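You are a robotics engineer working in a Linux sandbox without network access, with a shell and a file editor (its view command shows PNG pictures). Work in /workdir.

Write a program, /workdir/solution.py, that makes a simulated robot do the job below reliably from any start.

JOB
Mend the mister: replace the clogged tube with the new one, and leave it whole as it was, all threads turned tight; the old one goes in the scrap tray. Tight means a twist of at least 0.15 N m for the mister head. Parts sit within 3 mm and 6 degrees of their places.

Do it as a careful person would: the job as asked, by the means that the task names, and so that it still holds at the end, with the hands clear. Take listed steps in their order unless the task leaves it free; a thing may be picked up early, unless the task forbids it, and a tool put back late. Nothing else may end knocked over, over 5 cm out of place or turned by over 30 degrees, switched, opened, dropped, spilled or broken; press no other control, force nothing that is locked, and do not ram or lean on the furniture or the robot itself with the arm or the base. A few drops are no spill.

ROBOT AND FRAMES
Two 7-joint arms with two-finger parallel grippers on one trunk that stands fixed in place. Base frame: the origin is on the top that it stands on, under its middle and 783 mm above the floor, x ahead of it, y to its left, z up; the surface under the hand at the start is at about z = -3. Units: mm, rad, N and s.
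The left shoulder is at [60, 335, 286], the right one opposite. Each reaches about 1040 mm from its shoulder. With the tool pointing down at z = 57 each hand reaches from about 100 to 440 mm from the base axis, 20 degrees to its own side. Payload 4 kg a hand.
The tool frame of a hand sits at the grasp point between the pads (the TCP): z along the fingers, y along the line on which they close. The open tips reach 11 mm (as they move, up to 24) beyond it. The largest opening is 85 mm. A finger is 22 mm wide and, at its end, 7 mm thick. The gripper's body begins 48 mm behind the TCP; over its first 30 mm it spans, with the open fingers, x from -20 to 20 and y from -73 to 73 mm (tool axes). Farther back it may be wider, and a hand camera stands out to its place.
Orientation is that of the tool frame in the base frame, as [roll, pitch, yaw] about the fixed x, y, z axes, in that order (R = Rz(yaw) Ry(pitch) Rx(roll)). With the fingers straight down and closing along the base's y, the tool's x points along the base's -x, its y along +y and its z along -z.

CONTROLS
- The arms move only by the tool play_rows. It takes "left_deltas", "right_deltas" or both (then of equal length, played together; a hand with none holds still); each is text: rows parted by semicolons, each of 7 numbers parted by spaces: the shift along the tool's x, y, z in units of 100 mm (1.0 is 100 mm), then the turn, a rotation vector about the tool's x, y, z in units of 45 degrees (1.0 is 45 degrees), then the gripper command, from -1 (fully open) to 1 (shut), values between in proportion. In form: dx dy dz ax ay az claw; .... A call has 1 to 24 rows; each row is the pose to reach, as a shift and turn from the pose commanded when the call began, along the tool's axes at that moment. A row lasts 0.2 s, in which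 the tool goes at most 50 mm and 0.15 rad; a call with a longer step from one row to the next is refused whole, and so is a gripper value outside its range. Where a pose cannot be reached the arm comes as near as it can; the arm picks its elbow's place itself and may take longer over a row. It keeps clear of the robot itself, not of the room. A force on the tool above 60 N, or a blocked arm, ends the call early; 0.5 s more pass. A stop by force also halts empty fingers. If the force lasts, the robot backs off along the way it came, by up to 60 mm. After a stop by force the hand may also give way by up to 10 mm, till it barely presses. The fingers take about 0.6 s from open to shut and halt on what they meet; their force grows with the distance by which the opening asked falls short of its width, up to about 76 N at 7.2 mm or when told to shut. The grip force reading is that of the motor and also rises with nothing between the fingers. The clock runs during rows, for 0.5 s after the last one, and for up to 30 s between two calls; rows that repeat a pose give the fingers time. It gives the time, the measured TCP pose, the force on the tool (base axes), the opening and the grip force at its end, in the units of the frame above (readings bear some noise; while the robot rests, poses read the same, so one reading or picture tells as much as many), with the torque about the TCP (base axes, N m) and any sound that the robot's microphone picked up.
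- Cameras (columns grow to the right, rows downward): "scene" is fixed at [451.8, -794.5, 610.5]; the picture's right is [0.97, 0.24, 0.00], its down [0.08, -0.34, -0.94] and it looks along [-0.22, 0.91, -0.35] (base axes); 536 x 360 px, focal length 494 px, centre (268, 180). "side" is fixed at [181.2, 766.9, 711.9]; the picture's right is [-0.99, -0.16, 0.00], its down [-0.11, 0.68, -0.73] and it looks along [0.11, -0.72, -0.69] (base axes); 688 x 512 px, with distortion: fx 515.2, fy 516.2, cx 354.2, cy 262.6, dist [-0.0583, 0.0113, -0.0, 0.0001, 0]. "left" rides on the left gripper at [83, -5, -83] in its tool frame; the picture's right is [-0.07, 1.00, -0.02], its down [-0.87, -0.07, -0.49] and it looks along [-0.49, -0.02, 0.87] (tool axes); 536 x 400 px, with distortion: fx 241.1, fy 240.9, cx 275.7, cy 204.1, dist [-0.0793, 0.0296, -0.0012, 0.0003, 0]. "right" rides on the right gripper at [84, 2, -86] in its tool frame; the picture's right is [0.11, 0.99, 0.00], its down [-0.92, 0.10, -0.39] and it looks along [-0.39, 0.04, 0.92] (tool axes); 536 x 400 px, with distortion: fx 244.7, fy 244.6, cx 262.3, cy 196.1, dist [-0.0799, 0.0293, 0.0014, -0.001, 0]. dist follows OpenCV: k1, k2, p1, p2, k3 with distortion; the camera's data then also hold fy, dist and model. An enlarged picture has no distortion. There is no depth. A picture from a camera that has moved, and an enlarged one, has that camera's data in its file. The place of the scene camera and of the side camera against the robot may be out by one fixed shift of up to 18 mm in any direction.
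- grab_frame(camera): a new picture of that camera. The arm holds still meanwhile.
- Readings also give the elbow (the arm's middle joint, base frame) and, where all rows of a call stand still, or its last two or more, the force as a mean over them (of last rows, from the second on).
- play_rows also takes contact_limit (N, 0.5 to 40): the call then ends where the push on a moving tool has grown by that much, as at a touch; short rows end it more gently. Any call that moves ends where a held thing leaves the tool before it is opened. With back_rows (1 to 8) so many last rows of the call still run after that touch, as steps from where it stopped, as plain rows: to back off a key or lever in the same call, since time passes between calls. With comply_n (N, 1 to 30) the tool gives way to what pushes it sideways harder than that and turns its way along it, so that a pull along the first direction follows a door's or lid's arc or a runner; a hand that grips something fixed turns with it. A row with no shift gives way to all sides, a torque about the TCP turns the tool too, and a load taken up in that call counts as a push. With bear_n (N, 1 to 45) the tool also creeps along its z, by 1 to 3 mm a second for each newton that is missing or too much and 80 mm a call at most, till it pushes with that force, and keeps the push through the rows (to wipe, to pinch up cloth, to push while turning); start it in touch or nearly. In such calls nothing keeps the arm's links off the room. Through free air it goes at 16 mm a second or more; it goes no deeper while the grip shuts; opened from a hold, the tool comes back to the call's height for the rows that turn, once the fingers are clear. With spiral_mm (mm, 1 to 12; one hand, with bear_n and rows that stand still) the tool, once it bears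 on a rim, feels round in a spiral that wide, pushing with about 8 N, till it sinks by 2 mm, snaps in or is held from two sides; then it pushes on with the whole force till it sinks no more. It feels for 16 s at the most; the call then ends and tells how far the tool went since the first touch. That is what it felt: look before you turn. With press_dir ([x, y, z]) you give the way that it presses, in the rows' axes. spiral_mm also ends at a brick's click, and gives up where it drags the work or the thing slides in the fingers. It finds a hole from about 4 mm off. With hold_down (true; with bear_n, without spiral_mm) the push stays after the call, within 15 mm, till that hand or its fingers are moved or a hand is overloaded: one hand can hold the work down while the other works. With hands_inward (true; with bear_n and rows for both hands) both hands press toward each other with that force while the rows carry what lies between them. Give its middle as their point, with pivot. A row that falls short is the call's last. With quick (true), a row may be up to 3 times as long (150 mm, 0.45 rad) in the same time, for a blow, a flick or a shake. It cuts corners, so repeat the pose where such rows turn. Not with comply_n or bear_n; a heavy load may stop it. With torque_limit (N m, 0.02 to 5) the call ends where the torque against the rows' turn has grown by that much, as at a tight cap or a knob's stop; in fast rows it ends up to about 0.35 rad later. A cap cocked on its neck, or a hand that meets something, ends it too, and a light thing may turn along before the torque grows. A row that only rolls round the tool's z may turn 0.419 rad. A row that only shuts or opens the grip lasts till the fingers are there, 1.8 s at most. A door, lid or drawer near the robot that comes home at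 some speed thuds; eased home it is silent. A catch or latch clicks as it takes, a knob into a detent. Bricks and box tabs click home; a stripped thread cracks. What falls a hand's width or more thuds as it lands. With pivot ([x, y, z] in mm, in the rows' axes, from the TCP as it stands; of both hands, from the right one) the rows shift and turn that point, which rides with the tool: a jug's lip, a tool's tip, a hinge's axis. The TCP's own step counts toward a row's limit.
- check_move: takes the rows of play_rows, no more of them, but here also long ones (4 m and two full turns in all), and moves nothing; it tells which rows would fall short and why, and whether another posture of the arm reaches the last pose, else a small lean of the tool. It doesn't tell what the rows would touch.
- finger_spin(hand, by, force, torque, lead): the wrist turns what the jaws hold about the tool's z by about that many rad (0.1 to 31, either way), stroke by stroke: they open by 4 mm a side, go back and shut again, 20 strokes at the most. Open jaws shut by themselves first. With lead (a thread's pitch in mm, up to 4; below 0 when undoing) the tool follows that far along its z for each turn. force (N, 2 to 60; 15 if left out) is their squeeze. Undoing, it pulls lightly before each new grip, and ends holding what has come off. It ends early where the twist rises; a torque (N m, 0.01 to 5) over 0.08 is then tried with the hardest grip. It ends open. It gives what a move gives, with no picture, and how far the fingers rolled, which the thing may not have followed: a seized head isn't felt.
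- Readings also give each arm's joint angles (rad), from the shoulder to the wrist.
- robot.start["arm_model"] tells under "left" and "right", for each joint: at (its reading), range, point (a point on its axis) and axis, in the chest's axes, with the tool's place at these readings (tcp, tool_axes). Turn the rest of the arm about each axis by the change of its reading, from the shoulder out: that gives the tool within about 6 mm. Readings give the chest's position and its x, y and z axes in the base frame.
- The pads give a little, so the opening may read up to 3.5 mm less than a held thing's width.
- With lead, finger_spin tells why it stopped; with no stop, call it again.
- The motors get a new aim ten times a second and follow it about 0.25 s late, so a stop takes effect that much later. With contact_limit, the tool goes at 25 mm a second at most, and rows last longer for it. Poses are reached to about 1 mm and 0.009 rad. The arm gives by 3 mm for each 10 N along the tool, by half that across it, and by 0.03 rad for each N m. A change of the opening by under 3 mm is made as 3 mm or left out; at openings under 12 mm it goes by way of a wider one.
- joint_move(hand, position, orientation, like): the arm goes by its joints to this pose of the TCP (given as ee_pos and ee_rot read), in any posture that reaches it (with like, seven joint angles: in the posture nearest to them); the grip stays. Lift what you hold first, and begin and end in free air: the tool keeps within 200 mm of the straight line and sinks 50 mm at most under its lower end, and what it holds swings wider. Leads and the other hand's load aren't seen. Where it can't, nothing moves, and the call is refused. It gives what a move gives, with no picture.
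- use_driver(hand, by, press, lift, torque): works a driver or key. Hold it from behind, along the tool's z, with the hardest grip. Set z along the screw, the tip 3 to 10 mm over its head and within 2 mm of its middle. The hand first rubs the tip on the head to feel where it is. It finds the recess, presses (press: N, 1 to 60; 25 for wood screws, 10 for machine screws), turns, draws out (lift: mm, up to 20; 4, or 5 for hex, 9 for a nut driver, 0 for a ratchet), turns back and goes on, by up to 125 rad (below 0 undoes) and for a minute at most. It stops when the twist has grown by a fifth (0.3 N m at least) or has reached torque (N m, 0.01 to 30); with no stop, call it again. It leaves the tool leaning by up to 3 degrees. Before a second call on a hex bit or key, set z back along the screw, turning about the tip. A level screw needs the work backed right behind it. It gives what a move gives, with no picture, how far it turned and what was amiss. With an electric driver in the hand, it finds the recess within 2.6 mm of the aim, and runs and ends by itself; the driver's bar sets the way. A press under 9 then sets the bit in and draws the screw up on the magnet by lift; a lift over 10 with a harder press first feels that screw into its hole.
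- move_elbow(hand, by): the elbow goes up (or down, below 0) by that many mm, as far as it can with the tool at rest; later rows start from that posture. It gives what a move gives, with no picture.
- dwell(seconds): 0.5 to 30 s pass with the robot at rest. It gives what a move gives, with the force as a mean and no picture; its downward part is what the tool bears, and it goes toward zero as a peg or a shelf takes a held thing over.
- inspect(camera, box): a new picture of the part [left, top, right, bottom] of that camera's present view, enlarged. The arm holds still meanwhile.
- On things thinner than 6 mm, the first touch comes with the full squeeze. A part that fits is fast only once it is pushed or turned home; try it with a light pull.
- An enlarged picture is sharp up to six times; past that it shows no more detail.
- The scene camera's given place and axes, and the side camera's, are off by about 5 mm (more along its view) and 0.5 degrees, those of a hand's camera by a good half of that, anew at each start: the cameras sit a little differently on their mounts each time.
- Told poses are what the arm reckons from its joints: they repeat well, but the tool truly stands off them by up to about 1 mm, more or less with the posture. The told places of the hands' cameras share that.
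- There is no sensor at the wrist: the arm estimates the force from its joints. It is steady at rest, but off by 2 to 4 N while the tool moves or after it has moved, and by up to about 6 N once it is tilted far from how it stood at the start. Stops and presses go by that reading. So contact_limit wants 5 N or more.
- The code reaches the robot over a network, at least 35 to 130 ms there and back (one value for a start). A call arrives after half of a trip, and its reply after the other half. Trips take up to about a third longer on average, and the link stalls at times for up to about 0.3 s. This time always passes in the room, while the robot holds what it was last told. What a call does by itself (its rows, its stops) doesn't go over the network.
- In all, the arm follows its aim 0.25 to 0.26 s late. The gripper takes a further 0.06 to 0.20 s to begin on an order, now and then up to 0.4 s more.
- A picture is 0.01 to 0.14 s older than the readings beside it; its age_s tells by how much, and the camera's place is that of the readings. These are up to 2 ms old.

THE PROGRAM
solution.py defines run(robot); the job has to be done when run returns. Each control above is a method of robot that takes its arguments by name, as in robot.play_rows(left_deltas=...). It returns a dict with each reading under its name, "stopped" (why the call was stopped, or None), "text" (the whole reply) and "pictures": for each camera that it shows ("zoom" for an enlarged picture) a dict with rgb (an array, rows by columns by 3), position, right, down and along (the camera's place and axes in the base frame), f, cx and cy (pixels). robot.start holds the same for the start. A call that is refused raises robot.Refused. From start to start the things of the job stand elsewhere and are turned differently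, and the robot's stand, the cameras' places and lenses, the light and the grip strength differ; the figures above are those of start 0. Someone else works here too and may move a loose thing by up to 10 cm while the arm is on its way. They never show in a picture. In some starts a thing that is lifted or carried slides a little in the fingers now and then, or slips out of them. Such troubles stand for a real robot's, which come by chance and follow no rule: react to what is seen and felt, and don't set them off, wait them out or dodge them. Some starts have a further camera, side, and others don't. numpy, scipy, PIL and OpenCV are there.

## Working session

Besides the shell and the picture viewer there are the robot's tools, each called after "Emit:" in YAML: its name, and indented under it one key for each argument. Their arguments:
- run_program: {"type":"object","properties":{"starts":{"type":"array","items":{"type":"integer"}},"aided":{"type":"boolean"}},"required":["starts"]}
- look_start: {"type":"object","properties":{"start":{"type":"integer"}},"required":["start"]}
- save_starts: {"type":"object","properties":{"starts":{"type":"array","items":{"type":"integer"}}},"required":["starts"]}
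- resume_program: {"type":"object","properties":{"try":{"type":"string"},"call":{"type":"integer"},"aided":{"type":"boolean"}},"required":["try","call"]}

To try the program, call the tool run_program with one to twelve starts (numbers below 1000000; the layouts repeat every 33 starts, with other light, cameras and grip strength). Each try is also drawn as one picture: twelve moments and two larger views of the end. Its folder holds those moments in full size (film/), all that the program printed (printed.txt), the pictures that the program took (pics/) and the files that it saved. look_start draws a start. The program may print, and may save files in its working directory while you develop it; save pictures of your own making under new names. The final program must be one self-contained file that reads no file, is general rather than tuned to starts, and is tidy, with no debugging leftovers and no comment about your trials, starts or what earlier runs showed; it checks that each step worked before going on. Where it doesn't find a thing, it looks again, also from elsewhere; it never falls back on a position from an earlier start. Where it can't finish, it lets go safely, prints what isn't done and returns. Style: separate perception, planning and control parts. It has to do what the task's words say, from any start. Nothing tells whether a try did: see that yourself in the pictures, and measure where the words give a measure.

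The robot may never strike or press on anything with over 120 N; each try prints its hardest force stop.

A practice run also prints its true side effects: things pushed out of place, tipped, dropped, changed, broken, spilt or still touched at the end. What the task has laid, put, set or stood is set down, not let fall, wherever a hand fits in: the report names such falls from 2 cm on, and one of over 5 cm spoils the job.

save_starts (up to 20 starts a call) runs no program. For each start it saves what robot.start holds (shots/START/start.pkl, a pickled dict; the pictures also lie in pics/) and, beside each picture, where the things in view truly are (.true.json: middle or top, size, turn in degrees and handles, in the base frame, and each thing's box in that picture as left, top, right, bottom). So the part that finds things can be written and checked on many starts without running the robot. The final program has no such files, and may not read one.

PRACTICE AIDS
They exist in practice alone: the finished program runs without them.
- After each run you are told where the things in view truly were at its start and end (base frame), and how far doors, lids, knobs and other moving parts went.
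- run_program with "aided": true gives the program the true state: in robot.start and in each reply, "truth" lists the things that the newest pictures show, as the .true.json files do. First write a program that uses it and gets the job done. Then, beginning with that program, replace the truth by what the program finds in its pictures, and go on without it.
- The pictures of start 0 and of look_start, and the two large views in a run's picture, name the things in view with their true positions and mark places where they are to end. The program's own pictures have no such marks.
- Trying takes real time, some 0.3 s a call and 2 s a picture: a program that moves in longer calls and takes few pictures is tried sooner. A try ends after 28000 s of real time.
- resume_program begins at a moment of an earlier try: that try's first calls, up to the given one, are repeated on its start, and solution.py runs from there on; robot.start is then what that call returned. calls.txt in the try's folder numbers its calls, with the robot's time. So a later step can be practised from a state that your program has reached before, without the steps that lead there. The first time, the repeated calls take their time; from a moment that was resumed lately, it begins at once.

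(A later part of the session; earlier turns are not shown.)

```bash
cd /workdir; cat > tab.py <<'E'
import json,pickle,glob
for s in range(40):
    d=pickle.load(open(f'shots/{s}/start.pkl','rb'))
    th={}
    for f in glob.glob(f'shots/{s}/pics/*.true.json'):
        for t in json.load(open(f))['things']: th[t['name']]=t
    print(s, list(d['pictures']), d['left_ee_pos'], d['right_ee_pos'])
    for n in ['mister bottle','mister head','new tube','tube holder','scrap tray']:
        t=th.get(n)
        if t: print('    ',n,t['centre'],t['size'],t['yaw'],t['tilt'],t['foot_top_z'])
    print('    ',[(n,t.get('centre')) for n,t in th.items() if n not in ['mister bottle','mister head','new tube','tube holder','scrap tray','scrap']])
E
python3 tab.py
```

```text
0 ['scene', 'right', 'left', 'side'] [376.8, 390.9, 376.9] [370.2, 69.5, 370.1]
     mister bottle [310.0, 132.0, 66.0] [62.0, 62.0, 137.0] 161.0 0 [-3.0, 134.0]
     mister head [295.0, 134.0, 154.0] [79.0, 39.0, 64.0] -5.0 0 [122.0, 186.0]
     new tube [378.0, 268.0, 78.0] [28.0, 28.0, 149.0] -28.0 0 [3.0, 152.0]
     tube holder [378.0, 268.0, 43.0] [51.0, 51.0, 92.0] -114.0 0 [-3.0, 89.0]
     scrap tray [297.0, 335.0, 13.0] [178.0, 71.0, 31.0] -116.0 0 [-3.0, 28.0]
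     [('iron rest', [287.0, -99.0, 11.0]), ('lid', [756.0, 572.0, 382.0]), ('lint roller', [549.0, 742.0, 141.0]), ('white napkin', [600.0, 168.0, -2.0])]
1 ['scene', 'right', 'left', 'side'] [333.8, 428.9, 406.1] [370.9, 59.4, 362.8]
     mister bottle [357.0, 219.0, 51.0] [54.0, 54.0, 119.0] -141.0 0 [-8.0, 111.0]
     mister head [368.0, 227.0, 127.0] [68.0, 33.0, 56.0] -141.0 0 [99.0, 154.0]
     new tube [348.0, 366.0, 62.0] [24.0, 24.0, 129.0] 123.0 0 [-2.0, 127.0]
     tube holder [348.0, 366.0, 32.0] [44.0, 44.0, 80.0] -84.0 0 [-8.0, 72.0]
     scrap tray [231.0, 374.0, 7.0] [170.0, 66.0, 30.0] -95.0 0 [-8.0, 22.0]
     [('lint roller', [432.0, 708.0, 134.0]), ('lid', [633.0, 677.0, 377.0]), ('iron rest', [275.0, -77.0, 4.0]), ('laundry detergent', [633.0, 677.0, 252.0]), ('white napkin', [568.0, 211.0, -7.0])]
2 ['scene', 'right', 'left', 'side'] [415.3, 496.3, 389.0] [375.5, 15.5, 338.8]
     mister bottle [312.0, 206.0, 63.0] [58.0, 58.0, 128.0] -137.0 0 [-1.0, 127.0]
     mister head [312.0, 192.0, 146.0] [73.0, 36.0, 60.0] 89.0 0 [116.0, 176.0]
     new tube [275.0, 397.0, 74.0] [26.0, 26.0, 139.0] -55.0 0 [5.0, 144.0]
     tube holder [275.0, 397.0, 42.0] [48.0, 48.0, 86.0] -71.0 0 [-1.0, 85.0]
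     [('lint roller', [358.0, 704.0, 142.0]), ('iron rest', [301.0, -48.0, 12.0]), ('laundry detergent', [585.0, 796.0, 259.0]), ('cream shawl', [611.0, -203.0, 85.0]), ('maroon wrap', [590.0, -223.0, 65.0]), ('green scarf', [585.0, -221.0, 52.0]), ('striped towel', [604.0, -221.0, 38.0])]
3 ['scene', 'right', 'left', 'side'] [257.5, 380.6, 402.6] [375.4, 28.4, 284.8]
     mister bottle [340.0, 193.0, 55.0] [57.0, 57.0, 125.0] -178.0 0 [-7.0, 118.0]
     mister head [327.0, 189.0, 136.0] [72.0, 35.0, 59.0] 16.0 0 [107.0, 166.0]
     new tube [283.0, 321.0, 67.0] [25.0, 25.0, 136.0] -46.0 0 [-1.0, 135.0]
     tube holder [283.0, 321.0, 35.0] [47.0, 47.0, 84.0] -126.0 0 [-7.0, 77.0]
     scrap tray [188.0, 323.0, 7.0] [189.0, 70.0, 29.0] -84.0 0 [-7.0, 22.0]
     [('iron rest', [324.0, -101.0, 6.0]), ('white napkin', [540.0, 249.0, -7.0]), ('cream shawl', [643.0, -240.0, 78.0]), ('maroon wrap', [623.0, -261.0, 58.0]), ('green scarf', [617.0, -259.0, 45.0])]
4 ['scene', 'right', 'left', 'side'] [355.3, 515.9, 392.5] [374.9, 18.4, 358.9]
     mister bottle [279.0, 337.0, 59.0] [60.0, 60.0, 132.0] -161.0 0 [-7.0, 125.0]
     mister head [293.0, 342.0, 142.0] [76.0, 37.0, 62.0] -161.0 0 [111.0, 173.0]
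     new tube [334.0, 535.0, 71.0] [27.0, 27.0, 143.0] 45.0 0 [-1.0, 142.0]
     tube holder [334.0, 535.0, 37.0] [49.0, 49.0, 89.0] -55.0 0 [-7.0, 81.0]
     scrap tray [239.0, 546.0, 8.0] [178.0, 69.0, 30.0] -103.0 0 [-7.0, 23.0]
     [('cream shawl', [569.0, -57.0, 78.0]), ('maroon wrap', [546.0, -75.0, 58.0]), ('green scarf', [541.0, -72.0, 45.0]), ('iron rest', [282.0, 137.0, 5.0]), ('striped towel', [560.0, -74.0, 31.0]), ('navy towel', [572.0, -64.0, 7.0])]
5 ['scene', 'right', 'left', 'side'] [366.2, 509.1, 398.5] [375.9, 20.8, 279.4]
     mister bottle [236.0, 219.0, 53.0] [55.0, 55.0, 122.0] -177.0 0 [-8.0, 114.0]
     mister head [238.0, 232.0, 130.0] [70.0, 34.0, 57.0] -100.0 0 [102.0, 159.0]
     new tube [232.0, 483.0, 64.0] [25.0, 25.0, 132.0] 33.0 0 [-3.0, 130.0]
     tube holder [232.0, 483.0, 33.0] [46.0, 46.0, 82.0] -78.0 0 [-8.0, 74.0]
     [('iron rest', [273.0, 4.0, 4.0]), ('lid', [502.0, 781.0, 376.0]), ('cream shawl', [589.0, -140.0, 77.0]), ('maroon wrap', [569.0, -161.0, 57.0]), ('green scarf', [563.0, -159.0, 44.0]), ('laundry detergent', [502.0, 781.0, 251.0]), ('striped towel', [582.0, -158.0, 30.0]), ('lint roller', [329.0, 821.0, 135.0]), ('navy towel', [593.0, -146.0, 6.0]), ('peg basket', [403.0, 874.0, 576.0])]
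6 ['scene', 'right', 'left', 'side'] [374.3, 483.4, 375.8] [375.8, 17.7, 304.5]
     mister bottle [260.0, 351.0, 68.0] [62.0, 62.0, 137.0] -100.0 0 [-1.0, 136.0]
     mister head [262.0, 366.0, 154.0] [79.0, 38.0, 64.0] -100.0 0 [122.0, 186.0]
     new tube [242.0, 537.0, 80.0] [28.0, 28.0, 149.0] 131.0 0 [6.0, 154.0]
     tube holder [242.0, 537.0, 45.0] [51.0, 51.0, 92.0] -83.0 0 [-1.0, 91.0]
     scrap tray [138.0, 531.0, 15.0] [178.0, 62.0, 31.0] -67.0 0 [-1.0, 30.0]
     [('iron rest', [290.0, 74.0, 12.0]), ('cream shawl', [612.0, -22.0, 85.0]), ('maroon wrap', [593.0, -44.0, 65.0]), ('green scarf', [587.0, -42.0, 52.0]), ('striped towel', [606.0, -40.0, 38.0]), ('navy towel', [616.0, -28.0, 13.0]), ('white napkin', [502.0, 465.0, 0.0])]
7 ['scene', 'right', 'left', 'side'] [299.4, 349.0, 341.4] [376.2, 14.6, 383.9]
     mister bottle [273.0, 78.0, 65.0] [61.0, 61.0, 135.0] 156.0 0 [-2.0, 133.0]
     mister head [270.0, 92.0, 152.0] [78.0, 38.0, 63.0] -77.0 0 [120.0, 183.0]
     new tube [351.0, 187.0, 77.0] [27.0, 27.0, 146.0] -128.0 0 [4.0, 151.0]
     tube holder [351.0, 187.0, 43.0] [51.0, 51.0, 91.0] -70.0 0 [-2.0, 88.0]
     scrap tray [248.0, 268.0, 13.0] [176.0, 62.0, 30.0] -85.0 0 [-2.0, 28.0]
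     [('lint roller', [503.0, 553.0, 140.0]), ('white napkin', [567.0, 84.0, -1.0]), ('laundry detergent', [701.0, 464.0, 257.0]), ('iron rest', [282.0, -207.0, 12.0])]
8 ['scene', 'right', 'left', 'side'] [254.9, 382.7, 337.0] [371.6, 57.6, 355.9]
     mister bottle [213.0, 90.0, 55.0] [55.0, 55.0, 121.0] -149.0 0 [-5.0, 115.0]
     mister head [224.0, 97.0, 131.0] [69.0, 34.0, 57.0] -149.0 0 [103.0, 160.0]
     new tube [316.0, 243.0, 66.0] [25.0, 25.0, 131.0] -37.0 0 [0.0, 131.0]
     tube holder [316.0, 243.0, 35.0] [45.0, 45.0, 81.0] -63.0 0 [-5.0, 76.0]
     scrap tray [188.0, 308.0, 10.0] [187.0, 62.0, 30.0] -86.0 0 [-5.0, 25.0]
     [('lint roller', [451.0, 633.0, 137.0]), ('white napkin', [529.0, 169.0, -5.0]), ('iron rest', [267.0, -154.0, 8.0]), ('laundry detergent', [626.0, 551.0, 254.0])]
9 ['scene', 'right', 'left', 'side'] [274.7, 368.2, 346.9] [373.4, 47.4, 283.0]
     mister bottle [328.0, 149.0, 53.0] [57.0, 57.0, 126.0] 141.0 0 [-10.0, 116.0]
     mister head [315.0, 153.0, 135.0] [72.0, 35.0, 59.0] -15.0 0 [105.0, 164.0]
     new tube [341.0, 266.0, 65.0] [26.0, 26.0, 137.0] 114.0 0 [-4.0, 133.0]
     tube holder [341.0, 266.0, 33.0] [47.0, 47.0, 85.0] -137.0 0 [-10.0, 75.0]
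     scrap tray [239.0, 274.0, 5.0] [186.0, 71.0, 29.0] -103.0 0 [-10.0, 20.0]
     [('white napkin', [567.0, 113.0, -9.0]), ('iron rest', [279.0, -194.0, 3.0]), ('lint roller', [552.0, 613.0, 134.0]), ('lid', [669.0, 527.0, 375.0]), ('laundry detergent', [669.0, 527.0, 250.0])]
10 ['scene', 'right', 'left', 'side'] [349.8, 415.7, 411.0] [371.3, 62.4, 280.8]
     mister bottle [258.0, 158.0, 57.0] [54.0, 54.0, 118.0] 140.0 0 [-2.0, 116.0]
     mister head [245.0, 161.0, 133.0] [68.0, 33.0, 55.0] -13.0 0 [106.0, 161.0]
     new tube [283.0, 333.0, 67.0] [24.0, 24.0, 128.0] 166.0 0 [3.0, 132.0]
     tube holder [283.0, 332.0, 37.0] [44.0, 44.0, 79.0] -117.0 0 [-2.0, 77.0]
     scrap tray [183.0, 311.0, 12.0] [173.0, 67.0, 29.0] -90.0 0 [-2.0, 27.0]
     [('iron rest', [291.0, -103.0, 10.0]), ('lint roller', [347.0, 662.0, 140.0]), ('white napkin', [520.0, 238.0, -2.0]), ('lid', [583.0, 702.0, 382.0]), ('laundry detergent', [583.0, 702.0, 257.0]), ('cream shawl', [604.0, -254.0, 83.0])]
11 ['scene', 'right', 'left', 'side'] [336.8, 312.9, 395.0] [375.7, -0.5, 351.5]
     mister bottle [282.0, 56.0, 58.0] [56.0, 56.0, 124.0] 180.0 0 [-4.0, 120.0]
     mister head [296.0, 56.0, 136.0] [71.0, 35.0, 58.0] 180.0 0 [107.0, 165.0]
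     new tube [217.0, 157.0, 69.0] [25.0, 25.0, 134.0] -95.0 0 [2.0, 136.0]
     tube holder [218.0, 157.0, 37.0] [46.0, 46.0, 83.0] -95.0 0 [-4.0, 79.0]
     scrap tray [200.0, 293.0, 12.0] [186.0, 71.0, 31.0] -79.0 0 [-4.0, 27.0]
     [('iron rest', [307.0, -150.0, 9.0]), ('lint roller', [324.0, 649.0, 139.0]), ('laundry detergent', [538.0, 599.0, 255.0]), ('white napkin', [523.0, 199.0, -4.0]), ('cream shawl', [573.0, -298.0, 81.0])]
12 ['scene', 'right', 'left', 'side'] [323.7, 435.9, 425.9] [375.2, 24.1, 365.6]
     mister bottle [340.0, 203.0, 63.0] [59.0, 59.0, 131.0] 152.0 0 [-2.0, 129.0]
     mister head [352.0, 196.0, 146.0] [75.0, 37.0, 61.0] 152.0 0 [115.0, 177.0]
     new tube [346.0, 411.0, 75.0] [27.0, 27.0, 142.0] 52.0 0 [4.0, 146.0]
     tube holder [346.0, 411.0, 42.0] [49.0, 49.0, 88.0] -82.0 0 [-2.0, 86.0]
     scrap tray [248.0, 372.0, 14.0] [175.0, 62.0, 32.0] -89.0 0 [-2.0, 30.0]
     [('iron rest', [304.0, -53.0, 12.0])]
13 ['scene', 'right', 'left', 'side'] [315.3, 334.9, 403.1] [371.5, 57.4, 358.1]
     mister bottle [284.0, 157.0, 64.0] [59.0, 59.0, 131.0] -171.0 0 [-1.0, 130.0]
     mister head [298.0, 160.0, 147.0] [75.0, 37.0, 61.0] -171.0 0 [116.0, 178.0]
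     new tube [347.0, 312.0, 76.0] [27.0, 27.0, 142.0] 162.0 0 [5.0, 147.0]
     tube holder [347.0, 312.0, 43.0] [49.0, 49.0, 88.0] -138.0 0 [-1.0, 87.0]
     scrap tray [259.0, 322.0, 13.0] [174.0, 68.0, 29.0] -105.0 0 [-1.0, 28.0]
     [('iron rest', [263.0, -122.0, 11.0]), ('white napkin', [575.0, 145.0, 0.0])]
14 ['scene', 'right', 'left', 'side'] [328.8, 183.2, 378.6] [372.7, -50.2, 331.7]
     mister bottle [323.0, -6.0, 58.0] [54.0, 54.0, 119.0] -162.0 0 [-1.0, 118.0]
     mister head [316.0, -17.0, 135.0] [68.0, 33.0, 56.0] 58.0 0 [107.0, 163.0]
     new tube [380.0, 119.0, 69.0] [24.0, 24.0, 129.0] -90.0 0 [5.0, 134.0]
     tube holder [380.0, 119.0, 39.0] [45.0, 45.0, 80.0] -90.0 0 [-1.0, 79.0]
     scrap tray [246.0, 253.0, 14.0] [172.0, 65.0, 29.0] -85.0 0 [-1.0, 28.0]
     [('iron rest', [249.0, -195.0, 13.0]), ('white napkin', [573.0, 58.0, 0.0])]
15 ['scene', 'right', 'left', 'side'] [279.2, 365.5, 335.9] [457.9, 39.8, 360.5]
     mister bottle [280.0, 70.0, 58.0] [56.0, 56.0, 125.0] -154.0 0 [-5.0, 120.0]
     mister head [268.0, 76.0, 138.0] [72.0, 35.0, 58.0] -26.0 0 [108.0, 167.0]
     new tube [292.0, 201.0, 69.0] [25.0, 25.0, 135.0] 23.0 0 [1.0, 137.0]
     tube holder [292.0, 201.0, 37.0] [47.0, 47.0, 84.0] -110.0 0 [-5.0, 79.0]
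     scrap tray [212.0, 307.0, 12.0] [169.0, 62.0, 32.0] -88.0 0 [-5.0, 28.0]
     [('lint roller', [407.0, 606.0, 141.0]), ('white napkin', [543.0, 152.0, -4.0]), ('lid', [634.0, 591.0, 380.0]), ('laundry detergent', [634.0, 591.0, 255.0]), ('iron rest', [262.0, -151.0, 8.0])]
16 ['scene', 'right', 'left', 'side'] [387.9, 380.6, 427.2] [375.9, -12.3, 386.6]
     mister bottle [366.0, 131.0, 62.0] [62.0, 62.0, 137.0] -176.0 0 [-7.0, 131.0]
     mister head [374.0, 143.0, 149.0] [79.0, 39.0, 64.0] -123.0 0 [117.0, 182.0]
     new tube [348.0, 202.0, 74.0] [28.0, 28.0, 149.0] -76.0 0 [0.0, 149.0]
     tube holder [348.0, 202.0, 40.0] [51.0, 51.0, 92.0] -96.0 0 [-7.0, 86.0]
     [('lid', [595.0, 616.0, 378.0]), ('lint roller', [427.0, 621.0, 138.0]), ('laundry detergent', [595.0, 616.0, 253.0]), ('peg basket', [552.0, 697.0, 579.0]), ('iron rest', [356.0, -176.0, 6.0])]
17 ['scene', 'right', 'left', 'side'] [323.5, 326.9, 409.1] [375.8, 6.6, 357.1]
     mister bottle [299.0, 72.0, 58.0] [57.0, 57.0, 126.0] 151.0 0 [-6.0, 121.0]
     mister head [311.0, 66.0, 138.0] [73.0, 36.0, 59.0] 151.0 0 [108.0, 167.0]
     new tube [379.0, 151.0, 69.0] [26.0, 26.0, 137.0] 168.0 0 [0.0, 138.0]
     tube holder [379.0, 151.0, 37.0] [47.0, 47.0, 85.0] -94.0 0 [-6.0, 79.0]
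     scrap tray [282.0, 256.0, 10.0] [172.0, 65.0, 31.0] -99.0 0 [-6.0, 26.0]
     [('iron rest', [278.0, -183.0, 8.0]), ('lint roller', [535.0, 557.0, 138.0]), ('white napkin', [584.0, 92.0, -5.0])]
18 ['scene', 'right', 'left', 'side'] [297.0, 454.7, 412.0] [376.0, 8.6, 352.6]
     mister bottle [290.0, 220.0, 54.0] [56.0, 56.0, 123.0] 139.0 0 [-7.0, 116.0]
     mister head [300.0, 211.0, 132.0] [71.0, 35.0, 58.0] 139.0 0 [103.0, 161.0]
     new tube [330.0, 321.0, 65.0] [25.0, 25.0, 134.0] -90.0 0 [-2.0, 132.0]
     tube holder [330.0, 321.0, 34.0] [46.0, 46.0, 83.0] -114.0 0 [-7.0, 75.0]
     scrap tray [247.0, 376.0, 7.0] [164.0, 70.0, 30.0] -81.0 0 [-7.0, 22.0]
     [('lint roller', [486.0, 665.0, 135.0]), ('iron rest', [247.0, -61.0, 5.0]), ('cream shawl', [515.0, -280.0, 78.0]), ('laundry detergent', [630.0, 645.0, 252.0]), ('maroon wrap', [491.0, -296.0, 58.0]), ('peg basket', [594.0, 747.0, 579.0]), ('green scarf', [486.0, -292.0, 45.0])]
19 ['scene', 'right', 'left', 'side'] [309.5, 446.9, 421.1] [376.2, 5.3, 291.2]
     mister bottle [301.0, 110.0, 62.0] [57.0, 57.0, 126.0] 179.0 0 [-1.0, 125.0]
     mister head [288.0, 114.0, 143.0] [72.0, 35.0, 59.0] -17.0 0 [113.0, 172.0]
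     new tube [280.0, 357.0, 73.0] [26.0, 26.0, 137.0] 75.0 0 [5.0, 141.0]
     tube holder [280.0, 357.0, 41.0] [47.0, 47.0, 84.0] -101.0 0 [-1.0, 83.0]
     scrap tray [192.0, 357.0, 15.0] [183.0, 71.0, 32.0] -94.0 0 [-1.0, 31.0]
     [('iron rest', [275.0, -78.0, 12.0]), ('cream shawl', [570.0, -262.0, 84.0]), ('maroon wrap', [547.0, -281.0, 64.0]), ('lint roller', [477.0, 731.0, 141.0]), ('white napkin', [540.0, 236.0, -1.0]), ('green scarf', [542.0, -278.0, 51.0]), ('peg basket', [519.0, 767.0, 580.0]), ('striped towel', [561.0, -279.0, 37.0]), ('navy towel', [573.0, -269.0, 13.0]), ('laundry detergent', [605.0, 705.0, 258.0])]
20 ['scene', 'right', 'left', 'side'] [349.2, 299.1, 350.6] [371.5, -57.5, 360.3]
     mister bottle [256.0, 4.0, 58.0] [58.0, 58.0, 128.0] 169.0 0 [-6.0, 122.0]
     mister head [270.0, 1.0, 139.0] [74.0, 36.0, 60.0] 169.0 0 [109.0, 169.0]
     new tube [354.0, 153.0, 70.0] [26.0, 26.0, 139.0] -79.0 0 [0.0, 139.0]
     tube holder [354.0, 153.0, 37.0] [48.0, 48.0, 86.0] -79.0 0 [-6.0, 80.0]
     scrap tray [235.0, 269.0, 9.0] [184.0, 68.0, 29.0] -94.0 0 [-6.0, 23.0]
     [('iron rest', [256.0, -174.0, 7.0]), ('lint roller', [501.0, 641.0, 139.0]), ('lid', [675.0, 562.0, 379.0]), ('white napkin', [558.0, 106.0, -5.0]), ('laundry detergent', [675.0, 562.0, 254.0])]
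21 ['scene', 'right', 'left', 'side'] [361.2, 405.9, 428.2] [376.6, 4.5, 331.9]
     mister bottle [281.0, 67.0, 61.0] [62.0, 62.0, 136.0] 180.0 0 [-6.0, 129.0]
     mister head [292.0, 77.0, 148.0] [78.0, 38.0, 64.0] -137.0 0 [116.0, 180.0]
     new tube [313.0, 213.0, 74.0] [28.0, 28.0, 148.0] -168.0 0 [0.0, 147.0]
     tube holder [313.0, 213.0, 39.0] [51.0, 51.0, 91.0] -55.0 0 [-6.0, 85.0]
     [('iron rest', [314.0, -114.0, 7.0]), ('lid', [546.0, 706.0, 378.0]), ('laundry detergent', [546.0, 706.0, 253.0]), ('lint roller', [396.0, 737.0, 135.0]), ('white napkin', [543.0, 226.0, -6.0]), ('cream shawl', [626.0, -266.0, 79.0])]
22 ['scene', 'right', 'left', 'side'] [394.7, 487.2, 401.7] [374.3, 39.3, 307.3]
     mister bottle [204.0, 414.0, 57.0] [55.0, 55.0, 121.0] -179.0 0 [-4.0, 117.0]
     mister head [199.0, 401.0, 135.0] [70.0, 34.0, 57.0] 71.0 0 [107.0, 164.0]
     new tube [223.0, 558.0, 68.0] [25.0, 25.0, 131.0] 26.0 0 [2.0, 133.0]
     tube holder [223.0, 558.0, 37.0] [45.0, 45.0, 81.0] -44.0 0 [-4.0, 78.0]
     [('cream shawl', [558.0, 5.0, 82.0]), ('maroon wrap', [538.0, -15.0, 62.0]), ('green scarf', [532.0, -13.0, 49.0]), ('striped towel', [552.0, -12.0, 35.0]), ('iron rest', [245.0, 156.0, 9.0]), ('navy towel', [562.0, -1.0, 10.0]), ('white napkin', [474.0, 498.0, -3.0])]
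23 ['scene', 'right', 'left', 'side'] [386.1, 382.1, 318.6] [374.6, -34.2, 329.3]
     mister bottle [246.0, 36.0, 64.0] [60.0, 60.0, 133.0] -169.0 0 [-3.0, 130.0]
     mister head [231.0, 36.0, 149.0] [76.0, 37.0, 62.0] 1.0 0 [118.0, 180.0]
     new tube [309.0, 210.0, 76.0] [27.0, 27.0, 144.0] 160.0 0 [4.0, 148.0]
     tube holder [309.0, 210.0, 42.0] [50.0, 50.0, 89.0] -93.0 0 [-3.0, 86.0]
     scrap tray [207.0, 279.0, 13.0] [185.0, 70.0, 32.0] -76.0 0 [-3.0, 29.0]
     [('lint roller', [425.0, 662.0, 143.0]), ('laundry detergent', [621.0, 611.0, 257.0]), ('iron rest', [266.0, -151.0, 11.0]), ('white napkin', [526.0, 167.0, -2.0]), ('peg basket', [498.0, 698.0, 584.0]), ('cream shawl', [563.0, -331.0, 83.0]), ('maroon wrap', [540.0, -349.0, 63.0]), ('green scarf', [535.0, -347.0, 50.0])]
24 ['scene', 'right', 'left', 'side'] [255.4, 382.2, 364.0] [371.0, 59.1, 375.5]
     mister bottle [269.0, 129.0, 67.0] [61.0, 61.0, 136.0] -178.0 0 [0.0, 135.0]
     mister head [279.0, 140.0, 153.0] [78.0, 38.0, 64.0] -134.0 0 [122.0, 185.0]
     new tube [272.0, 330.0, 79.0] [28.0, 28.0, 147.0] -25.0 0 [6.0, 153.0]
     tube holder [272.0, 330.0, 45.0] [51.0, 51.0, 91.0] -116.0 0 [0.0, 91.0]
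     scrap tray [182.0, 330.0, 15.0] [186.0, 68.0, 32.0] -103.0 0 [0.0, 31.0]
     [('iron rest', [245.0, -112.0, 12.0]), ('white napkin', [515.0, 197.0, 0.0]), ('lint roller', [435.0, 737.0, 143.0])]
25 ['scene', 'right', 'left', 'side'] [284.9, 361.1, 304.5] [376.2, -22.0, 383.4]
     mister bottle [305.0, 81.0, 58.0] [54.0, 54.0, 120.0] -179.0 0 [-2.0, 118.0]
     mister head [305.0, 94.0, 135.0] [69.0, 34.0, 56.0] -92.0 0 [107.0, 163.0]
     new tube [332.0, 197.0, 69.0] [24.0, 24.0, 131.0] -147.0 0 [4.0, 134.0]
     tube holder [332.0, 197.0, 38.0] [45.0, 45.0, 81.0] -103.0 0 [-2.0, 79.0]
     scrap tray [245.0, 258.0, 14.0] [189.0, 65.0, 32.0] -96.0 0 [-2.0, 30.0]
     [('lint roller', [534.0, 568.0, 144.0]), ('laundry detergent', [664.0, 489.0, 258.0]), ('lid', [664.0, 489.0, 383.0]), ('iron rest', [278.0, -198.0, 11.0]), ('white napkin', [564.0, 98.0, -1.0])]
26 ['scene', 'right', 'left', 'side'] [285.6, 360.4, 428.9] [459.3, 19.7, 366.3]
     mister bottle [295.0, 83.0, 62.0] [62.0, 62.0, 136.0] 163.0 0 [-6.0, 130.0]
     mister head [309.0, 90.0, 149.0] [78.0, 38.0, 64.0] -154.0 0 [117.0, 180.0]
     new tube [326.0, 287.0, 74.0] [28.0, 28.0, 148.0] -50.0 0 [1.0, 148.0]
     tube holder [326.0, 287.0, 40.0] [51.0, 51.0, 91.0] -106.0 0 [-6.0, 86.0]
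     scrap tray [205.0, 309.0, 9.0] [164.0, 71.0, 29.0] -83.0 0 [-6.0, 23.0]
     [('lint roller', [358.0, 674.0, 138.0]), ('iron rest', [314.0, -118.0, 7.0]), ('white napkin', [552.0, 217.0, -5.0]), ('cream shawl', [622.0, -278.0, 79.0])]
27 ['scene', 'right', 'left', 'side'] [353.6, 294.1, 363.1] [458.0, -41.3, 360.3]
     mister bottle [289.0, 43.0, 54.0] [54.0, 54.0, 120.0] -176.0 0 [-6.0, 113.0]
     mister head [276.0, 43.0, 131.0] [69.0, 34.0, 56.0] -2.0 0 [103.0, 159.0]
     new tube [283.0, 124.0, 64.0] [24.0, 24.0, 130.0] 144.0 0 [-1.0, 129.0]
     tube holder [283.0, 124.0, 34.0] [45.0, 45.0, 80.0] -55.0 0 [-6.0, 74.0]
     scrap tray [229.0, 279.0, 8.0] [171.0, 67.0, 29.0] -107.0 0 [-6.0, 22.0]
     [('iron rest', [282.0, -171.0, 6.0]), ('white napkin', [539.0, 153.0, -6.0]), ('cream shawl', [554.0, -346.0, 79.0]), ('lint roller', [436.0, 700.0, 137.0]), ('maroon wrap', [531.0, -363.0, 59.0])]
28 ['scene', 'right', 'left', 'side'] [445.7, 469.4, 323.8] [375.6, 19.1, 325.4]
     mister bottle [323.0, 138.0, 53.0] [54.0, 54.0, 120.0] -161.0 0 [-7.0, 113.0]
     mister head [335.0, 142.0, 129.0] [69.0, 34.0, 56.0] -161.0 0 [101.0, 157.0]
     new tube [256.0, 344.0, 64.0] [24.0, 24.0, 130.0] 83.0 0 [-1.0, 129.0]
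     tube holder [256.0, 344.0, 33.0] [45.0, 45.0, 80.0] -60.0 0 [-7.0, 74.0]
     [('lid', [530.0, 840.0, 360.0]), ('laundry detergent', [471.0, 647.0, 253.0]), ('lint roller', [315.0, 745.0, 137.0]), ('iron rest', [338.0, -140.0, 7.0]), ('fabric softener', [530.0, 840.0, 243.0]), ('white napkin', [517.0, 252.0, -6.0]), ('cream shawl', [643.0, -232.0, 79.0])]
29 ['scene', 'right', 'left', 'side'] [221.3, 304.0, 320.9] [375.8, -7.8, 328.4]
     mister bottle [272.0, 80.0, 60.0] [55.0, 55.0, 122.0] 175.0 0 [-1.0, 121.0]
     mister head [271.0, 67.0, 139.0] [70.0, 34.0, 57.0] 85.0 0 [111.0, 168.0]
     new tube [339.0, 266.0, 71.0] [25.0, 25.0, 132.0] 121.0 0 [5.0, 137.0]
     tube holder [339.0, 266.0, 40.0] [46.0, 46.0, 82.0] -84.0 0 [-1.0, 81.0]
     scrap tray [233.0, 270.0, 13.0] [166.0, 70.0, 28.0] -98.0 0 [-1.0, 27.0]
     [('iron rest', [283.0, -147.0, 13.0]), ('white napkin', [558.0, 158.0, 0.0]), ('lint roller', [411.0, 670.0, 142.0])]
30 ['scene', 'right', 'left', 'side'] [326.3, 434.1, 424.9] [376.7, 7.6, 319.0]
     mister bottle [293.0, 136.0, 58.0] [62.0, 62.0, 136.0] -163.0 0 [-10.0, 126.0]
     mister head [297.0, 151.0, 145.0] [78.0, 38.0, 64.0] -105.0 0 [113.0, 177.0]
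     new tube [383.0, 268.0, 71.0] [28.0, 28.0, 148.0] 116.0 0 [-4.0, 145.0]
     tube holder [383.0, 268.0, 36.0] [51.0, 51.0, 92.0] -85.0 0 [-10.0, 82.0]
     scrap tray [295.0, 324.0, 4.0] [179.0, 71.0, 28.0] -107.0 0 [-10.0, 18.0]
     [('iron rest', [284.0, -94.0, 4.0]), ('white napkin', [590.0, 180.0, -9.0]), ('laundry detergent', [668.0, 578.0, 250.0]), ('peg basket', [642.0, 709.0, 574.0]), ('cream shawl', [550.0, -318.0, 75.0])]
31 ['scene', 'right', 'left', 'side'] [317.6, 440.9, 418.7] [369.3, 72.0, 325.8]
     mister bottle [363.0, 161.0, 57.0] [59.0, 59.0, 130.0] -163.0 0 [-8.0, 121.0]
     mister head [360.0, 175.0, 139.0] [75.0, 36.0, 61.0] -78.0 0 [109.0, 170.0]
     new tube [356.0, 299.0, 68.0] [26.0, 26.0, 141.0] 117.0 0 [-2.0, 139.0]
     tube holder [356.0, 299.0, 35.0] [49.0, 49.0, 87.0] -102.0 0 [-8.0, 79.0]
     scrap tray [256.0, 307.0, 6.0] [168.0, 68.0, 29.0] -114.0 0 [-8.0, 20.0]
     [('iron rest', [273.0, -140.0, 4.0]), ('white napkin', [584.0, 142.0, -8.0]), ('lint roller', [553.0, 685.0, 134.0])]
32 ['scene', 'right', 'left', 'side'] [267.5, 373.8, 381.2] [374.5, 35.9, 327.5]
     mister bottle [242.0, 122.0, 58.0] [59.0, 59.0, 130.0] 153.0 0 [-7.0, 122.0]
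     mister head [240.0, 136.0, 141.0] [75.0, 36.0, 61.0] -80.0 0 [110.0, 171.0]
     new tube [301.0, 283.0, 69.0] [26.0, 26.0, 141.0] -85.0 0 [-1.0, 140.0]
     tube holder [300.0, 283.0, 36.0] [49.0, 49.0, 87.0] -97.0 0 [-7.0, 80.0]
     scrap tray [206.0, 281.0, 7.0] [167.0, 64.0, 28.0] -94.0 0 [-7.0, 21.0]
     [('iron rest', [283.0, -140.0, 6.0]), ('lint roller', [345.0, 690.0, 138.0]), ('white napkin', [535.0, 185.0, -7.0]), ('laundry detergent', [538.0, 621.0, 252.0])]
33 ['scene', 'right', 'left', 'side'] [304.0, 449.8, 419.0] [373.8, 43.5, 338.5]
     mister bottle [310.0, 132.0, 66.0] [62.0, 62.0, 137.0] 161.0 0 [-3.0, 134.0]
     mister head [295.0, 134.0, 154.0] [79.0, 39.0, 64.0] -5.0 0 [122.0, 186.0]
     new tube [378.0, 268.0, 78.0] [28.0, 28.0, 149.0] -28.0 0 [3.0, 152.0]
     tube holder [378.0, 268.0, 43.0] [51.0, 51.0, 92.0] -114.0 0 [-3.0, 89.0]
     scrap tray [297.0, 335.0, 13.0] [178.0, 71.0, 31.0] -116.0 0 [-3.0, 28.0]
     [('iron rest', [287.0, -99.0, 11.0]), ('white napkin', [600.0, 168.0, -2.0]), ('lint roller', [549.0, 742.0, 141.0])]
34 ['scene', 'right', 'left', 'side'] [370.8, 397.2, 331.7] [371.0, 62.9, 276.1]
     mister bottle [357.0, 219.0, 51.0] [54.0, 54.0, 119.0] -141.0 0 [-8.0, 111.0]
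     mister head [367.0, 227.0, 127.0] [68.0, 33.0, 56.0] -141.0 0 [99.0, 154.0]
     new tube [348.0, 366.0, 62.0] [24.0, 24.0, 129.0] 123.0 0 [-2.0, 127.0]
     tube holder [348.0, 367.0, 32.0] [44.0, 44.0, 80.0] -84.0 0 [-8.0, 72.0]
     scrap tray [231.0, 374.0, 7.0] [170.0, 66.0, 30.0] -95.0 0 [-8.0, 22.0]
     [('iron rest', [275.0, -77.0, 4.0]), ('lint roller', [432.0, 708.0, 134.0]), ('white napkin', [568.0, 211.0, -7.0]), ('laundry detergent', [633.0, 677.0, 252.0]), ('cream shawl', [551.0, -288.0, 77.0])]
35 ['scene', 'right', 'left', 'side'] [315.8, 442.4, 423.6] [371.1, 58.3, 352.5]
     mister bottle [312.0, 206.0, 63.0] [58.0, 58.0, 128.0] -137.0 0 [-1.0, 127.0]
     mister head [312.0, 192.0, 146.0] [73.0, 36.0, 60.0] 89.0 0 [116.0, 176.0]
     new tube [275.0, 397.0, 74.0] [26.0, 26.0, 139.0] -55.0 0 [5.0, 144.0]
     tube holder [275.0, 397.0, 42.0] [48.0, 48.0, 86.0] -71.0 0 [-1.0, 85.0]
     scrap tray [202.0, 367.0, 15.0] [182.0, 71.0, 31.0] -86.0 0 [-1.0, 31.0]
     [('iron rest', [301.0, -48.0, 12.0]), ('lint roller', [358.0, 704.0, 142.0]), ('peg basket', [463.0, 817.0, 586.0]), ('cream shawl', [611.0, -203.0, 85.0])]
36 ['scene', 'right', 'left', 'side'] [270.7, 371.9, 387.8] [375.2, 24.4, 284.1]
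     mister bottle [340.0, 193.0, 55.0] [57.0, 57.0, 125.0] -178.0 0 [-7.0, 118.0]
     mister head [327.0, 189.0, 136.0] [72.0, 35.0, 59.0] 16.0 0 [107.0, 166.0]
     new tube [283.0, 321.0, 67.0] [25.0, 25.0, 136.0] -46.0 0 [-1.0, 135.0]
     tube holder [283.0, 321.0, 35.0] [47.0, 47.0, 84.0] -126.0 0 [-7.0, 77.0]
     scrap tray [188.0, 323.0, 7.0] [189.0, 70.0, 29.0] -84.0 0 [-7.0, 22.0]
     [('iron rest', [324.0, -101.0, 6.0]), ('white napkin', [540.0, 249.0, -7.0]), ('lid', [590.0, 654.0, 377.0]), ('cream shawl', [643.0, -240.0, 78.0]), ('maroon wrap', [623.0, -261.0, 58.0]), ('green scarf', [617.0, -259.0, 45.0])]
37 ['scene', 'right', 'left', 'side'] [396.4, 510.0, 374.6] [369.5, 72.4, 398.6]
     mister bottle [279.0, 337.0, 59.0] [60.0, 60.0, 132.0] -161.0 0 [-7.0, 125.0]
     mister head [293.0, 342.0, 142.0] [76.0, 37.0, 62.0] -161.0 0 [111.0, 173.0]
     new tube [334.0, 535.0, 71.0] [27.0, 27.0, 143.0] 45.0 0 [-1.0, 142.0]
     tube holder [334.0, 535.0, 37.0] [49.0, 49.0, 89.0] -55.0 0 [-7.0, 81.0]
     scrap tray [239.0, 546.0, 8.0] [178.0, 69.0, 30.0] -103.0 0 [-7.0, 23.0]
     [('cream shawl', [569.0, -57.0, 78.0]), ('iron rest', [282.0, 137.0, 5.0]), ('maroon wrap', [546.0, -75.0, 58.0]), ('green scarf', [541.0, -72.0, 45.0]), ('white napkin', [558.0, 442.0, -7.0]), ('striped towel', [560.0, -74.0, 31.0]), ('lint roller', [469.0, 920.0, 135.0])]
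38 ['scene', 'right', 'left', 'side'] [425.3, 451.3, 388.8] [376.3, 7.2, 309.8]
     mister bottle [236.0, 219.0, 53.0] [55.0, 55.0, 122.0] -177.0 0 [-8.0, 114.0]
     mister head [238.0, 232.0, 130.0] [70.0, 34.0, 57.0] -100.0 0 [102.0, 159.0]
     new tube [232.0, 483.0, 64.0] [25.0, 25.0, 132.0] 33.0 0 [-3.0, 130.0]
     tube holder [232.0, 483.0, 33.0] [46.0, 46.0, 82.0] -78.0 0 [-8.0, 74.0]
     [('iron rest', [273.0, 4.0, 4.0]), ('cream shawl', [589.0, -140.0, 77.0]), ('maroon wrap', [569.0, -161.0, 57.0]), ('green scarf', [563.0, -159.0, 44.0]), ('laundry detergent', [502.0, 781.0, 251.0]), ('striped towel', [582.0, -158.0, 30.0]), ('navy towel', [593.0, -146.0, 6.0]), ('white napkin', [494.0, 350.0, -8.0]), ('lint roller', [329.0, 821.0, 135.0])]
39 ['scene', 'right', 'left', 'side'] [423.5, 491.3, 331.7] [374.5, 38.5, 374.6]
     mister bottle [260.0, 351.0, 68.0] [62.0, 62.0, 137.0] -100.0 0 [-1.0, 136.0]
     mister head [262.0, 366.0, 154.0] [79.0, 38.0, 64.0] -100.0 0 [122.0, 186.0]
     new tube [242.0, 537.0, 80.0] [28.0, 28.0, 149.0] 131.0 0 [6.0, 154.0]
     tube holder [242.0, 537.0, 45.0] [51.0, 51.0, 92.0] -83.0 0 [-1.0, 91.0]
     scrap tray [138.0, 531.0, 15.0] [178.0, 62.0, 31.0] -67.0 0 [-1.0, 30.0]
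     [('white napkin', [502.0, 465.0, 0.0]), ('iron rest', [290.0, 74.0, 12.0]), ('cream shawl', [612.0, -22.0, 85.0]), ('maroon wrap', [593.0, -44.0, 65.0]), ('green scarf', [587.0, -42.0, 52.0]), ('striped towel', [606.0, -40.0, 38.0]), ('laundry detergent', [452.0, 910.0, 259.0]), ('navy towel', [616.0, -28.0, 13.0])]
```

```bash
cd /workdir; cat > solution.py <<'E'
import numpy as np
def run(robot):
    print(robot.start.get('truth'))
    for cam,box in [('side',[290,215,400,330]),('side',[240,285,330,385]),('scene',[265,200,375,310]),('left',[0,30,160,150]),('left',[160,100,240,170]),('right',[265,60,365,150])]:
        r=robot.inspect(camera=cam,box=box)
        print(r['text'])
        print({k:(v if k!='rgb' else v.shape) for k,v in r['pictures']['zoom'].items()})
E
```

```text
(no output)
```

Emit:
run_program:
  starts: [0]
  aided: true

```text
start 0: the program ran to its end; ended at 1 s after 6 calls; force stops 0; side effects: none; picture: runs/003_start0/film.png
truly, at the start (base frame, mm): mister bottle middle [310.0, 132.0, 66.0], turned 161.0 degrees; new tube middle [378.0, 268.0, 78.0], turned -28.0 degrees; mister head middle [295.0, 134.0, 154.0], turned -5.0 degrees; scrap top [297.0, 335.0, 1.0], turned -116.0 degrees; tube holder middle [378.0, 268.0, 43.0], turned -114.0 degrees; scrap tray middle [297.0, 335.0, 13.0], turned -116.0 degrees; iron rest middle [287.0, -99.0, 11.0], turned -99.0 degrees; lid middle [756.0, 572.0, 382.0], turned -115.0 degrees; lint roller middle [549.0, 742.0, 141.0], turned -121.0 degrees; white napkin middle [600.0, 168.0, -2.0], its own corners [[439.0, 373.0, -2.0], [403.0, 27.0, -2.0], [743.0, -21.0, -1.0], [780.0, 324.0, -2.0]], 100% lying open
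truly, at the end (base frame, mm): mister bottle middle [310.0, 132.0, 66.0], turned 161.0 degrees; new tube middle [378.0, 268.0, 78.0], turned -28.0 degrees; mister head middle [295.0, 134.0, 154.0], turned -5.0 degrees; scrap top [297.0, 335.0, 1.0], turned -116.0 degrees; tube holder middle [378.0, 268.0, 43.0], turned -114.0 degrees; scrap tray middle [297.0, 335.0, 13.0], turned -116.0 degrees; iron rest middle [287.0, -99.0, 11.0], turned -99.0 degrees; lid middle [756.0, 572.0, 382.0], turned -115.0 degrees; lint roller middle [549.0, 742.0, 141.0], turned -121.0 degrees; white napkin middle [600.0, 168.0, -2.0], its own corners [[439.0, 373.0, -2.0], [403.0, 27.0, -2.0], [743.0, -21.0, -1.0], [780.0, 324.0, -2.0]], 100% lying open
.0, 11.0], 'size': [287.0, 131.0, 28.0], 'yaw': -99.0, 'tilt': 0, 'foot_top_z': [-3.0, 25.0]}, {'name': 'lid', 'centre': [756.0, 572.0, 382.0], 'size': [58.0, 58.0, 40.0], 'yaw': -115.0, 'tilt': 0, 'foot_top_z': [362.0, 402.0]}, {'name': 'lint roller', 'centre': [549.0, 742.0, 141.0], 'size': [219.0, 52.0, 52.0], 'yaw': -121.0, 'tilt': 0, 'foot_top_z': [115.0, 167.0], 'handles': [[579.0, 791.0, 141.0]]}, {'name': 'white napkin', 'centre': [600.0, 168.0, -2.0], 'corners': [[743.0, -21.0, -1.0], [780.0, 324.0, -2.0], [439.0, 373.0, -2.0], [403.0, 27.0, -2.0]], 'top_z': 0.0, 'own_corners': [[439.0, 373.0, -2.0], [403.0, 27.0, -2.0], [743.0, -21.0, -1.0], [780.0, 324.0, -2.0]], 'lies_open': 1.0}]
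4.43 times; it has an f, cx and cy of its own
{'position': array([181.2, 766.9, 711.9]), 'right': array([-0.9879, -0.1552,  0.    ]), 'down': array([-0.1068,  0.6795, -0.7259]), 'along': array([ 0.1127, -0.7171, -0.6878]), 'f': 2284.4, 'cx': 384.8, 'cy': 210.8, 'age_s': 0.042, 'rgb': (510, 688, 3)}
5.07 times; it has an f, cx and cy of its own
{'position': array([181.2, 766.9, 711.9]), 'right': array([-0.9879, -0.1552,  0.    ]), 'down': array([-0.1068,  0.6795, -0.7259]), 'along': array([ 0.1127, -0.7171, -0.6878]), 'f': 2613.0, 'cx': 696.7, 'cy': -113.7, 'age_s': 0.055, 'rgb': (510, 688, 3)}
3.27 times; it has an f, cx and cy of its own
{'position': array([ 451.8, -794.5,  610.5]), 'right': array([0.971 , 0.2392, 0.    ]), 'down': array([ 0.0837, -0.3399, -0.9367]), 'along': array([-0.224 ,  0.9096, -0.35  ]), 'f': 1618.5, 'cx': 97.8, 'cy': -65.5, 'age_s': 0.029, 'rgb': (360, 536, 3)}
3.09 times; it has an f, cx and cy of its own
{'position': array([293.5, 385.1, 459.7]), 'right': array([0.0707, 0.9973, 0.0196]), 'down': array([ 0.8706, -0.0713,  0.4867]), 'along': array([ 0.4868, -0.0173, -0.8734]), 'f': 744.3, 'cx': 899.5, 'cy': 566.0, 'age_s': 0.054, 'rgb': (396, 536, 3)}
5.43 times; it has an f, cx and cy of its own
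{'position': array([293.5, 385.1, 459.7]), 'right': array([0.0707, 0.9973, 0.0196]), 'down': array([ 0.8707, -0.0713,  0.4866]), 'along': array([ 0.4867, -0.0172, -0.8735]), 'f': 1309.2, 'cx': 688.6, 'cy': 581.4, 'age_s': 0.034, 'rgb': (396, 536, 3)}
4.16 times; it has an f, cx and cy of its own
{'position': array([286.9,  70.5, 455. ]), 'right': array([-1.045e-01,  9.945e-01,  3.000e-04]), 'down': array([0.9156, 0.0961, 0.3905]), 'along': array([ 0.3883,  0.0411, -0.9207]), 'f': 1017.6, 'cx': 40.5, 'cy': 588.1, 'age_s': 0.049, 'rgb': (396, 536, 3)}
```

```bash
cd /workdir; ls -R runs; cat runs/003_start0/calls.txt; cat > mont.py <<'E'
import sys
from PIL import Image, ImageDraw
def mont(files,out,cols=3,w=None):
    ims=[Image.open(f).convert('RGB') for f in files]
    if w: ims=[i.resize((w,int(i.height*w/i.width)),Image.LANCZOS) for i in ims]
    W=max(i.width for i in ims);H=max(i.height for i in ims)
    rows=(len(ims)+cols-1)//cols
    M=Image.new('RGB',(W*cols,H*rows))
    for k,i in enumerate(ims):
        d=ImageDraw.Draw(i); d.text((2,2),'/'.join(files[k].split('/')[-3:]),fill=(255,255,0))
        M.paste(i,((k%cols)*W,(k//cols)*H))
    M.save(out)
if __name__=='__main__':
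    a=sys.argv[1:]
    mont(a[3:],a[0],int(a[1]),int(a[2]) or None)
E
python3 mont.py /tmp/m.png 3 0 $(ls runs/003_start0/pics/*zoom*.png)
```

```text
runs:
003_start0

runs/003_start0:
calls.txt
film
film.png
pics
printed.txt
solution.py

runs/003_start0/film:
00_0s.png
01_0s.png
02_0s.png
03_0s.png
04_0s.png
05_0s.png
06_1s.png
07_1s.png
08_1s.png
09_1s.png
10_1s.png
11_1s.png

runs/003_start0/pics:
000_left.json
000_left.png
000_right.json
000_right.png
000_scene.json
000_scene.png
000_side.json
000_side.png
001_zoom.json
001_zoom.png
002_zoom.json
002_zoom.png
003_zoom.json
003_zoom.png
004_zoom.json
004_zoom.png
005_zoom.json
005_zoom.png
006_zoom.json
006_zoom.png
1 0.1 s inspect
2 0.1 s inspect
3 0.2 s inspect
4 0.3 s inspect
5 0.4 s inspect
6 0.5 s inspect
```

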